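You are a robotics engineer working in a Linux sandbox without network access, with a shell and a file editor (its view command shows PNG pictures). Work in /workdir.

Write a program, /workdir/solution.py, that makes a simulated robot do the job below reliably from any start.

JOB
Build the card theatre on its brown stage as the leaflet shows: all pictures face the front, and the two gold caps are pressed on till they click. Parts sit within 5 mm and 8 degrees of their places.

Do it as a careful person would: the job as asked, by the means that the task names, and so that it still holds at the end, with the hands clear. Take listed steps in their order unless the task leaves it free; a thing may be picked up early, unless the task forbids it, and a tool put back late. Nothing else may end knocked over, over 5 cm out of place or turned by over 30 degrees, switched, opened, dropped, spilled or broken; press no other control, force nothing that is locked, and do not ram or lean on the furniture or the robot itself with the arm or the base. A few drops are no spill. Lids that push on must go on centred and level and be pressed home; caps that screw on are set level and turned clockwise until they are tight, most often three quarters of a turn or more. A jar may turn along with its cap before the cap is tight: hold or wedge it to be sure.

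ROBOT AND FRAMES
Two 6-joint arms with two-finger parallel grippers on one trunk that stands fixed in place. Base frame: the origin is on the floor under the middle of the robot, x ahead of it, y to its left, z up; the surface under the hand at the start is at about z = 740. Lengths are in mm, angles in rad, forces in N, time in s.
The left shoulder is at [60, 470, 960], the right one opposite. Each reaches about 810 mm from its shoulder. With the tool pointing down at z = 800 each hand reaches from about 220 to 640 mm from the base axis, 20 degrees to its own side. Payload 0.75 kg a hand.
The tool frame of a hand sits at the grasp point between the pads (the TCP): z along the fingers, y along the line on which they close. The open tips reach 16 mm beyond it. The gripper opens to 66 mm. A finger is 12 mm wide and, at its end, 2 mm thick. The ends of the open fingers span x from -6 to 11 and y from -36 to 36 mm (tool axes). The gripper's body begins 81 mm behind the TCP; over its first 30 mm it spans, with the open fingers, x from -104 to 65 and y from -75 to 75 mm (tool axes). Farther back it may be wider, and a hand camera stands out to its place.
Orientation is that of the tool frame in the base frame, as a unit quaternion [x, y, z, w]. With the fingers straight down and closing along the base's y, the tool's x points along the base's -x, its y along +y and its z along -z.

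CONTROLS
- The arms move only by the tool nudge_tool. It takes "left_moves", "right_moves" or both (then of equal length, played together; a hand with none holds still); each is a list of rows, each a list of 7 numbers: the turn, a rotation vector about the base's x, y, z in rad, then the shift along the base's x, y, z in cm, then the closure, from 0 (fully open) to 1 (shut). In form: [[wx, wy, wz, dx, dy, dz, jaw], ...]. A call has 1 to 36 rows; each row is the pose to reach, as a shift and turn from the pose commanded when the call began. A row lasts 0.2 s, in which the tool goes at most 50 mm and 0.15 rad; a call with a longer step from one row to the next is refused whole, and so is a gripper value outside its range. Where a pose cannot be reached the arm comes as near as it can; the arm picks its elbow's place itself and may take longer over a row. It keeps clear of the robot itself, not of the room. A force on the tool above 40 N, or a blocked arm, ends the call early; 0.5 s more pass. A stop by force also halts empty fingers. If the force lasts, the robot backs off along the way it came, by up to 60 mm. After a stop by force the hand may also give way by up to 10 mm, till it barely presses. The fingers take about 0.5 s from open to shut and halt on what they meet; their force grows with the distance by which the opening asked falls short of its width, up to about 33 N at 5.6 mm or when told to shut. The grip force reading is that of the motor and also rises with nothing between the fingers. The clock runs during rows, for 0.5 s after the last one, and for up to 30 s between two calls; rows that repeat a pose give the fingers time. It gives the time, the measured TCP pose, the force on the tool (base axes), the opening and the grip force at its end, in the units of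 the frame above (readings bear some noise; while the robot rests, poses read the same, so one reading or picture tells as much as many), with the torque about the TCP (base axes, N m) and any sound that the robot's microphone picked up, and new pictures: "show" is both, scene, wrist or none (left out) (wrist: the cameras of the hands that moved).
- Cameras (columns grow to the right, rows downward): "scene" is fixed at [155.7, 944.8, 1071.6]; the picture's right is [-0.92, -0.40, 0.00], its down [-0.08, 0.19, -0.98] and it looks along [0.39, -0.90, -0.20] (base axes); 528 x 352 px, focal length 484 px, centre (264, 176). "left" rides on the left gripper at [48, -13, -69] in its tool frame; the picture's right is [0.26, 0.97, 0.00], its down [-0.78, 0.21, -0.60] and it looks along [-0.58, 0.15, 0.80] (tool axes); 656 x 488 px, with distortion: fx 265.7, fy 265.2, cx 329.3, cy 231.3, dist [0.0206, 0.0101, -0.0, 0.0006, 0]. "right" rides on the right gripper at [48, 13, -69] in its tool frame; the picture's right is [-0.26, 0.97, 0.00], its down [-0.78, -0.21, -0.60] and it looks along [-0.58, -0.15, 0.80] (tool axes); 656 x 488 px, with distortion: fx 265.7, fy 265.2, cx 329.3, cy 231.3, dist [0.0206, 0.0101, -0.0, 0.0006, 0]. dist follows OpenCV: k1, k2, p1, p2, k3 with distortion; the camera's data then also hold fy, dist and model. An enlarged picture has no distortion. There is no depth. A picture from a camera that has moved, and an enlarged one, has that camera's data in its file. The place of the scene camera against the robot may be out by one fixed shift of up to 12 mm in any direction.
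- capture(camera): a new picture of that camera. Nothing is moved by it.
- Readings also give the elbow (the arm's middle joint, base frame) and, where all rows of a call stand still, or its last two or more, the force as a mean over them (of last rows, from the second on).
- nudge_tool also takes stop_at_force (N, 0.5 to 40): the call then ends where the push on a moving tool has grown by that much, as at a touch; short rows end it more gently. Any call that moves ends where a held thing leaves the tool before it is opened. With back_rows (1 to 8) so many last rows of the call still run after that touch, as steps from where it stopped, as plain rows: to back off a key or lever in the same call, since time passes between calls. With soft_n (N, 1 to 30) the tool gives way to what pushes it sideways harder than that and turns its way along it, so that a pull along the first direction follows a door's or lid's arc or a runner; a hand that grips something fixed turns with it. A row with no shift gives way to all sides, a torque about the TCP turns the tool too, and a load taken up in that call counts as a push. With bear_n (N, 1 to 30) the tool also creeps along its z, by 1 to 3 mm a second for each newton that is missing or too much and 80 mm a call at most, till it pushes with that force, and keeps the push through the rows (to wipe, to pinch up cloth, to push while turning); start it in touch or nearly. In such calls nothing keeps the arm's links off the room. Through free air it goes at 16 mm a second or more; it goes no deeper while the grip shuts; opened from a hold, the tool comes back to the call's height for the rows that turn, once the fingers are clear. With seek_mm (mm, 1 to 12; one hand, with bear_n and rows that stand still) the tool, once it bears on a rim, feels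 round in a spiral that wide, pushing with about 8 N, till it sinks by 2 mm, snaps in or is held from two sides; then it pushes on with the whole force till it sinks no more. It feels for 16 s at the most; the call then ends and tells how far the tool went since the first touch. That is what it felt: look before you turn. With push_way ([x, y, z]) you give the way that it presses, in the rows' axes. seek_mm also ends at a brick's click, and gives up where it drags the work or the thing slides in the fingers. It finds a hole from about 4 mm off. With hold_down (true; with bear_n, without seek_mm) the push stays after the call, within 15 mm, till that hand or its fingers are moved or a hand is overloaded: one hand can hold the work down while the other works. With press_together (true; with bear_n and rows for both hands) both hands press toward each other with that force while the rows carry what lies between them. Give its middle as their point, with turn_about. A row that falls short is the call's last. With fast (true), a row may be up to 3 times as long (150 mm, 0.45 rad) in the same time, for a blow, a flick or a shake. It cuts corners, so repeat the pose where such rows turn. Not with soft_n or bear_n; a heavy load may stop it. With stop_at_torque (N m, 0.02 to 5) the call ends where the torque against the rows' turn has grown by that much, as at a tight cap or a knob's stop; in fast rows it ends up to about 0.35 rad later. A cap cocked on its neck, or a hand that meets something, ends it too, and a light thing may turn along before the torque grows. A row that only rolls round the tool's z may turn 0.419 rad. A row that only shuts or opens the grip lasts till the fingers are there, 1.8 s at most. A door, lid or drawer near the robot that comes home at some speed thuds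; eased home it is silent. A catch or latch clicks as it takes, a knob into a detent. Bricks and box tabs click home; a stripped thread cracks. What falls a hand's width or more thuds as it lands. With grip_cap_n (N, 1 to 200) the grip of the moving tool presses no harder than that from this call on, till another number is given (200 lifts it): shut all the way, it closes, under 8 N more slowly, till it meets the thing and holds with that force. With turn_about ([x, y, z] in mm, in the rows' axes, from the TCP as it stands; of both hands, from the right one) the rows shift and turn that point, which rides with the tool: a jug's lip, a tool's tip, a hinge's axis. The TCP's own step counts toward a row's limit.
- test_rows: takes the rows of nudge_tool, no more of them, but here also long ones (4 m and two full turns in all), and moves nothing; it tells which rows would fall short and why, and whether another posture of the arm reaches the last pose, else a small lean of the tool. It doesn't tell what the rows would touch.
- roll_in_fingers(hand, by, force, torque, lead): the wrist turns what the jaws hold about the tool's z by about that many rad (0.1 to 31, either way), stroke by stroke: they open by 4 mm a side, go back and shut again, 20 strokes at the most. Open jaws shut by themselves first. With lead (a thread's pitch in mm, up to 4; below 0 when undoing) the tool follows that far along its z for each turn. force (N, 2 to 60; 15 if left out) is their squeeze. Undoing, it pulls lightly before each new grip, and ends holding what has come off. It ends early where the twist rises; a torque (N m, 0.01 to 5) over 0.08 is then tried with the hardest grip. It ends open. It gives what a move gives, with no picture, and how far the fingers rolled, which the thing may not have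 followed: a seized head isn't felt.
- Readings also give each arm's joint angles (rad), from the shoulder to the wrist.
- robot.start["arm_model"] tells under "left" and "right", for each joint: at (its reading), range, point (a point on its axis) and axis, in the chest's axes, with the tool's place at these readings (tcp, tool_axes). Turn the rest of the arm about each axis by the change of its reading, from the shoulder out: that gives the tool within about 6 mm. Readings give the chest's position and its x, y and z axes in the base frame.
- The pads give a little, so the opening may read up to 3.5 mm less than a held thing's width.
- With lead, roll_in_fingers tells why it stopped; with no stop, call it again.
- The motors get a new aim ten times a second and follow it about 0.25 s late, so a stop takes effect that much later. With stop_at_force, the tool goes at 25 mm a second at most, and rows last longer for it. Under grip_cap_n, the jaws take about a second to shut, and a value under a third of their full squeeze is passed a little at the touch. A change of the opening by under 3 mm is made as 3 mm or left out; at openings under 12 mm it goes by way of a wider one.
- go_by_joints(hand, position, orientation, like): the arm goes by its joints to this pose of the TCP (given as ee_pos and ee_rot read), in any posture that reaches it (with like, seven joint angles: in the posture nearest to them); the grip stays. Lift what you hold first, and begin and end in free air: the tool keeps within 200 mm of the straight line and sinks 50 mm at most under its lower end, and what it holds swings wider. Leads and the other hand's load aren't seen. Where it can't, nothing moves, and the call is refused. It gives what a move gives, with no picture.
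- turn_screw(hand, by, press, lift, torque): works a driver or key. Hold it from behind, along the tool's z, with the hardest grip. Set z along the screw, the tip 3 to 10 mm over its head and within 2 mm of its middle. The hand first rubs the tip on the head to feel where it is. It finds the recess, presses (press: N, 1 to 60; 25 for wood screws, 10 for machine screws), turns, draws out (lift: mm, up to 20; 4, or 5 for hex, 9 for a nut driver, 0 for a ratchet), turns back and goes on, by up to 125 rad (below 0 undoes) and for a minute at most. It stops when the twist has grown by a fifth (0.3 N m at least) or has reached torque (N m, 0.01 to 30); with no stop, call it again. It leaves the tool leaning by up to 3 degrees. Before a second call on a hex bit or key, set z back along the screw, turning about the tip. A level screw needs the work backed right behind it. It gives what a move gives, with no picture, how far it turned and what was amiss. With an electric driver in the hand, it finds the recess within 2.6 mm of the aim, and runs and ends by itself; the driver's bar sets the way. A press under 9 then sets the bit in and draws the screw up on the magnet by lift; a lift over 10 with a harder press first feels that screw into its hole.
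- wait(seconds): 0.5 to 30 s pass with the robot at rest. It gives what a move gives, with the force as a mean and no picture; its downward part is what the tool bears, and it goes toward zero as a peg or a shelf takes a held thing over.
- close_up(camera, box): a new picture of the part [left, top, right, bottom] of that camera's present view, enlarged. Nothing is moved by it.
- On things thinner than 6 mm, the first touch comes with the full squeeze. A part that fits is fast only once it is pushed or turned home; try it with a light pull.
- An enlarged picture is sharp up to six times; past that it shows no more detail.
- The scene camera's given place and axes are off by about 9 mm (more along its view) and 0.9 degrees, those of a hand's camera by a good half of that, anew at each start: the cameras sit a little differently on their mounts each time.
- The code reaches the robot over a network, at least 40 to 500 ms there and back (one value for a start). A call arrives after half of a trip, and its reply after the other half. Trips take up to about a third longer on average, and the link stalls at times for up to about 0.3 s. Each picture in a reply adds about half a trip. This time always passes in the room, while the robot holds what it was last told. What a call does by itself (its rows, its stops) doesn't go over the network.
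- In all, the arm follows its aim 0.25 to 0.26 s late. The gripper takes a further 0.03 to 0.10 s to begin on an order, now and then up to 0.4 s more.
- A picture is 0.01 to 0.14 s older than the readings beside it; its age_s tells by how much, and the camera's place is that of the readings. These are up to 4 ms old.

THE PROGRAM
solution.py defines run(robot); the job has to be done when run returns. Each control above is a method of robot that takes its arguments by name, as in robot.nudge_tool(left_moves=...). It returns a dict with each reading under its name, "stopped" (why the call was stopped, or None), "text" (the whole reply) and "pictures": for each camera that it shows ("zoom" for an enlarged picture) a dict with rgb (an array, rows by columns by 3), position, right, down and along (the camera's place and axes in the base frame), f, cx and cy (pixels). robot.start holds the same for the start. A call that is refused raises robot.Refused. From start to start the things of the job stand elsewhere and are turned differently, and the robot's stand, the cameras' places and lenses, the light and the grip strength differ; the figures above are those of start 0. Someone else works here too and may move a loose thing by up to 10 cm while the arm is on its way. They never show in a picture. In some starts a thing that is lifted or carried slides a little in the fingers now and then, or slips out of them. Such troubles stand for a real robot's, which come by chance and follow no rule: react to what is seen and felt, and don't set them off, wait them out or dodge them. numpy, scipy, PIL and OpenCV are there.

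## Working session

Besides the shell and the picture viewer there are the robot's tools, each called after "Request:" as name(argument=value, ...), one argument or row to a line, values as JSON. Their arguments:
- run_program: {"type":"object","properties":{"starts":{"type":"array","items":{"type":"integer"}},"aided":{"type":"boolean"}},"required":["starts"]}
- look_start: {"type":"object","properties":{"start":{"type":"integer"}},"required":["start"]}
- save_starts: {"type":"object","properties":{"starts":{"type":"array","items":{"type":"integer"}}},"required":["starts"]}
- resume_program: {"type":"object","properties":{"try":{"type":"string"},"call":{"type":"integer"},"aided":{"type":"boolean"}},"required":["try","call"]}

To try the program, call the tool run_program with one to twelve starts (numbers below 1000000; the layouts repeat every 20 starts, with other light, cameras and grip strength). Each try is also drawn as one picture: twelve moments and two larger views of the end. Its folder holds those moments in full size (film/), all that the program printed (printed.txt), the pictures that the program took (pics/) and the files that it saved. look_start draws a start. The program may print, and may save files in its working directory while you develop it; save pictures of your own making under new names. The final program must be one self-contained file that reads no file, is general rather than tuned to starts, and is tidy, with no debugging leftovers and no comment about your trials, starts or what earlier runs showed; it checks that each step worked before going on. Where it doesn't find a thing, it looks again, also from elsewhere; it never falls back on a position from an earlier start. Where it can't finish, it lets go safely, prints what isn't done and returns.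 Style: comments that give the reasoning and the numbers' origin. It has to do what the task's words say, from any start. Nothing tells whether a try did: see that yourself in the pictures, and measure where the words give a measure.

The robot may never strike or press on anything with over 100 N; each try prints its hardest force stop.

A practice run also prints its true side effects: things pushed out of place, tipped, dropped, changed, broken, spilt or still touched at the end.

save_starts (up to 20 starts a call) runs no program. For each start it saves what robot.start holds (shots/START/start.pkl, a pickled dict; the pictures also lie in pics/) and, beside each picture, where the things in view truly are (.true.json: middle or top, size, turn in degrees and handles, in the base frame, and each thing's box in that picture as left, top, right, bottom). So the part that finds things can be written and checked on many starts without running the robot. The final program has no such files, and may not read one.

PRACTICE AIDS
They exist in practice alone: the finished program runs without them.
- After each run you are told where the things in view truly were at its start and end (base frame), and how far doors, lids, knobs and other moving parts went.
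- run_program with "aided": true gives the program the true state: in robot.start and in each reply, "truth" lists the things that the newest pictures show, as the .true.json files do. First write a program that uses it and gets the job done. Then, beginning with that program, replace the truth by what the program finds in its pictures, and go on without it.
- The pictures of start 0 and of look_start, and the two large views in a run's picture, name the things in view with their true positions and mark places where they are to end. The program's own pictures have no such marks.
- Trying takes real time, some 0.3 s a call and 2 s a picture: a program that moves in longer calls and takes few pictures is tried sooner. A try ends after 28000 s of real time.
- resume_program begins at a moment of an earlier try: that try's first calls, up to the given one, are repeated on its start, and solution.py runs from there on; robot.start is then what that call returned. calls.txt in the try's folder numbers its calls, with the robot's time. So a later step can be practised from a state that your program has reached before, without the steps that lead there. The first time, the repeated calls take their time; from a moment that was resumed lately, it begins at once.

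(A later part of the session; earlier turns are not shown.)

```bash
cd /workdir && md5sum solution.py /tmp/solution_071.py && wc -l solution.py && python3 -m py_compile solution.py && ls runs | tail -14 && ls runs/071_start5008
```

```text
57d205f843432cdfa0cf9fe532e8d139  solution.py
57d205f843432cdfa0cf9fe532e8d139  /tmp/solution_071.py
2224 solution.py
070_start4016
070_start4022
071_start5002
071_start5003
071_start5006
071_start5007
071_start5008
071_start5010
071_start5012
071_start5013
071_start5014
071_start5017
071_start5018
071_start5019
calls.txt
film
film.png
pics
printed.txt
solution.py
```

View /workdir/runs/071_start5008/film.png

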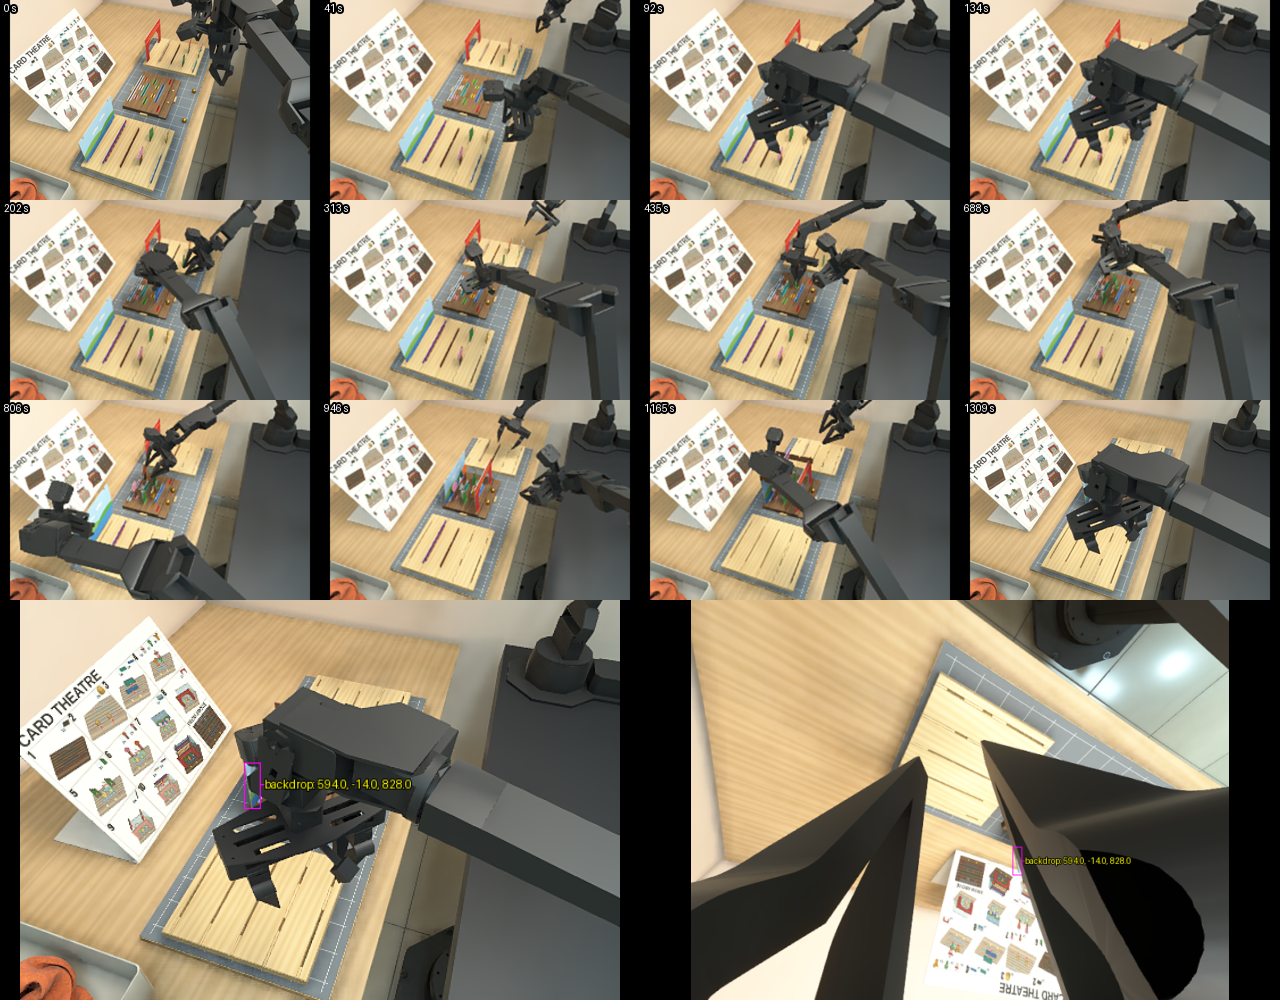

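```bash
cd /workdir && for d in runs/071_*; do echo "== $d: $(md5sum < $d/solution.py)"; tail -4 $d/printed.txt; ls $d/pics/*.png | sort -V | tail -3; done
python3 - <<'E'
import glob,re
from PIL import Image, ImageDraw
ds=sorted(glob.glob('/workdir/runs/071_*'))
W,H=492,366
im=Image.new('RGB',(W*4,H*3))
for i,d in enumerate(ds):
    ps=sorted(glob.glob(d+'/pics/*.png'),key=lambda p:int(re.match(r'\d+',p.split('/')[-1]).group()))
    a=Image.open(ps[-1]).convert('RGB').resize((W,H))
    ImageDraw.Draw(a).text((4,4),d[-4:]+' '+ps[-1].split('/')[-1],fill=(255,255,0))
    im.paste(a,((i%4)*W,(i//4)*H))
im.save('/tmp/last071.png')
E
```

```text
== runs/071_start5002: 57d205f843432cdfa0cf9fe532e8d139  -
Trying again: the backdrop has shifted in the fingers
Trying again: the left rail has shifted in the fingers
The theatre is built.
runs/071_start5002/pics/938_right.png
runs/071_start5002/pics/943_zoom.png
runs/071_start5002/pics/949_left.png
== runs/071_start5003: 57d205f843432cdfa0cf9fe532e8d139  -
The theatre is built.
runs/071_start5003/pics/836_right.png
runs/071_start5003/pics/847_right.png
runs/071_start5003/pics/851_right.png
== runs/071_start5006: 57d205f843432cdfa0cf9fe532e8d139  -
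The theatre is built.
runs/071_start5006/pics/771_left.png
runs/071_start5006/pics/782_left.png
runs/071_start5006/pics/786_left.png
== runs/071_start5007: 57d205f843432cdfa0cf9fe532e8d139  -
The theatre is built.
runs/071_start5007/pics/738_right.png
runs/071_start5007/pics/743_zoom.png
runs/071_start5007/pics/749_left.png
== runs/071_start5008: 57d205f843432cdfa0cf9fe532e8d139  -
The theatre is built.
runs/071_start5008/pics/810_left.png
runs/071_start5008/pics/817_left.png
runs/071_start5008/pics/821_left.png
== runs/071_start5010: 57d205f843432cdfa0cf9fe532e8d139  -
The theatre is built.
runs/071_start5010/pics/750_right.png
runs/071_start5010/pics/755_right.png
runs/071_start5010/pics/759_right.png
== runs/071_start5012: 57d205f843432cdfa0cf9fe532e8d139  -
The theatre is built.
runs/071_start5012/pics/925_right.png
runs/071_start5012/pics/932_right.png
runs/071_start5012/pics/936_right.png
== runs/071_start5013: 57d205f843432cdfa0cf9fe532e8d139  -
Trying again: the right rail stands farther aside than it seemed
The theatre is built.
runs/071_start5013/pics/814_left.png
runs/071_start5013/pics/820_left.png
runs/071_start5013/pics/824_left.png
== runs/071_start5014: 57d205f843432cdfa0cf9fe532e8d139  -
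Trying again: the left cap is no longer where it was
The theatre is built.
runs/071_start5014/pics/797_right.png
runs/071_start5014/pics/803_right.png
runs/071_start5014/pics/807_right.png
== runs/071_start5017: 57d205f843432cdfa0cf9fe532e8d139  -
The theatre is built.
runs/071_start5017/pics/794_right.png
runs/071_start5017/pics/798_right.png
runs/071_start5017/pics/803_right.png
== runs/071_start5018: 57d205f843432cdfa0cf9fe532e8d139  -
The theatre is built.
runs/071_start5018/pics/769_left.png
runs/071_start5018/pics/775_left.png
runs/071_start5018/pics/779_left.png
== runs/071_start5019: 57d205f843432cdfa0cf9fe532e8d139  -
The theatre is built.
runs/071_start5019/pics/776_left.png
runs/071_start5019/pics/783_left.png
runs/071_start5019/pics/787_left.png
```

View /tmp/last071.png

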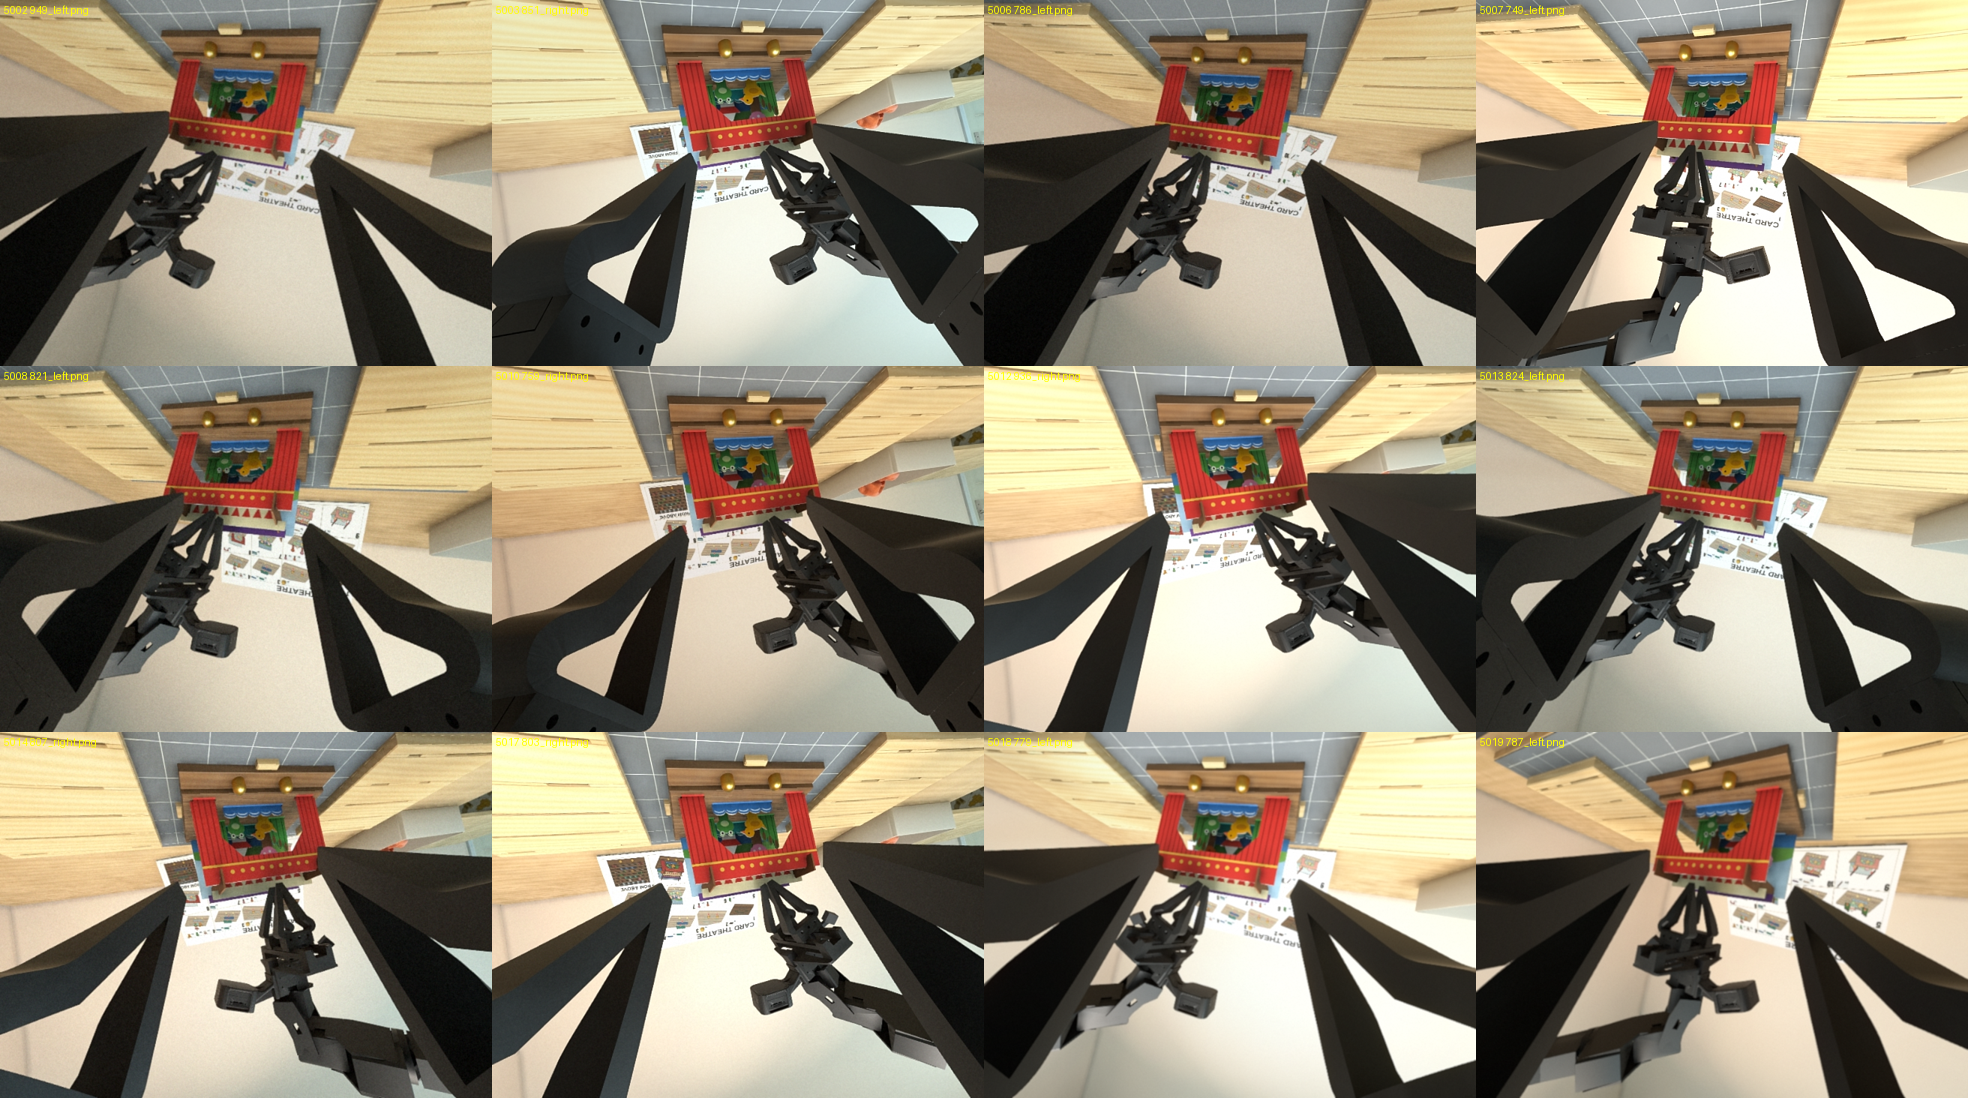

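```bash
cd /workdir && ls runs/071_start5008/film && python3 - <<'E'
import glob
from PIL import Image
fs=sorted(glob.glob('/workdir/runs/071_start5008/film/*.png'))
a=Image.open(fs[9]).convert('RGB'); print(fs[9],a.size)
w,h=a.size
a.crop((int(w*.30),int(h*.18),int(w*.68),int(h*.66))).resize((1100,int(1100*(h*.48)/(w*.38))),Image.LANCZOS).save('/tmp/bl5008.png')
E
```

```text
00_0s.png
01_41s.png
02_92s.png
03_134s.png
04_202s.png
05_313s.png
06_435s.png
07_688s.png
08_806s.png
09_946s.png
10_1165s.png
11_1309s.png
/workdir/runs/071_start5008/film/09_946s.png (640, 400)
```

View /tmp/bl5008.png

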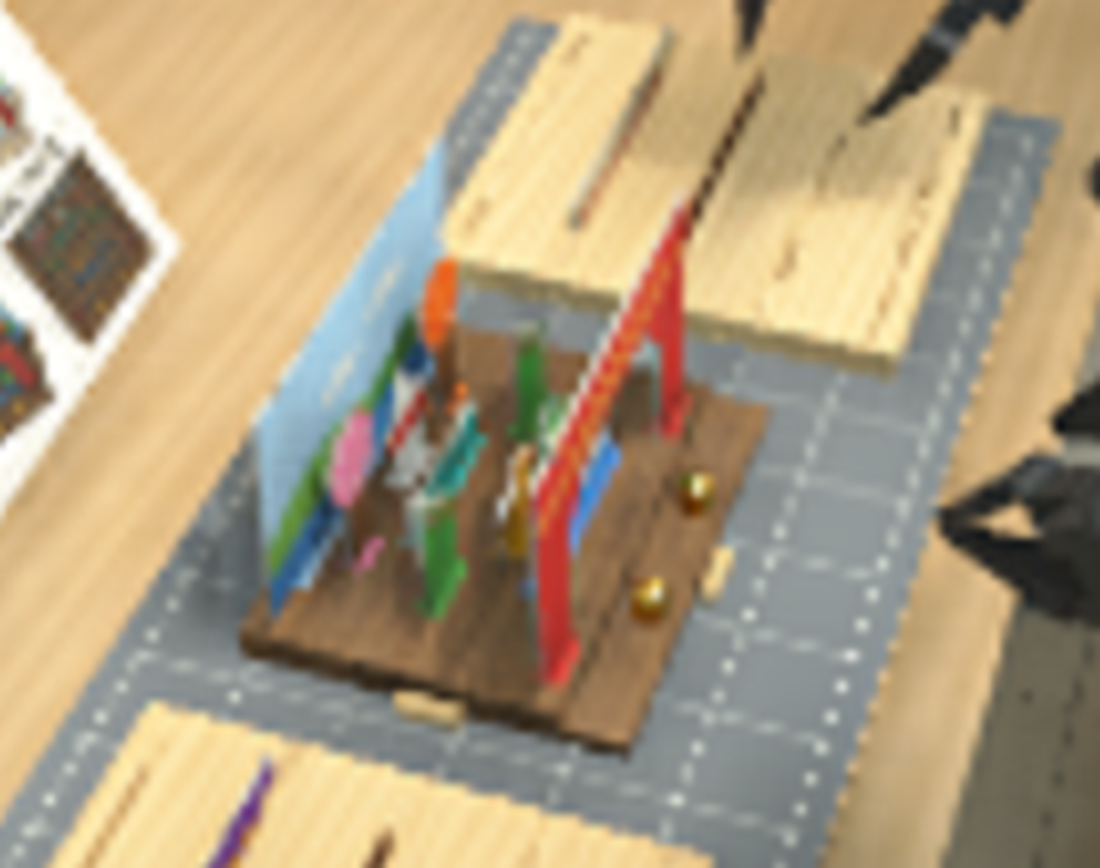

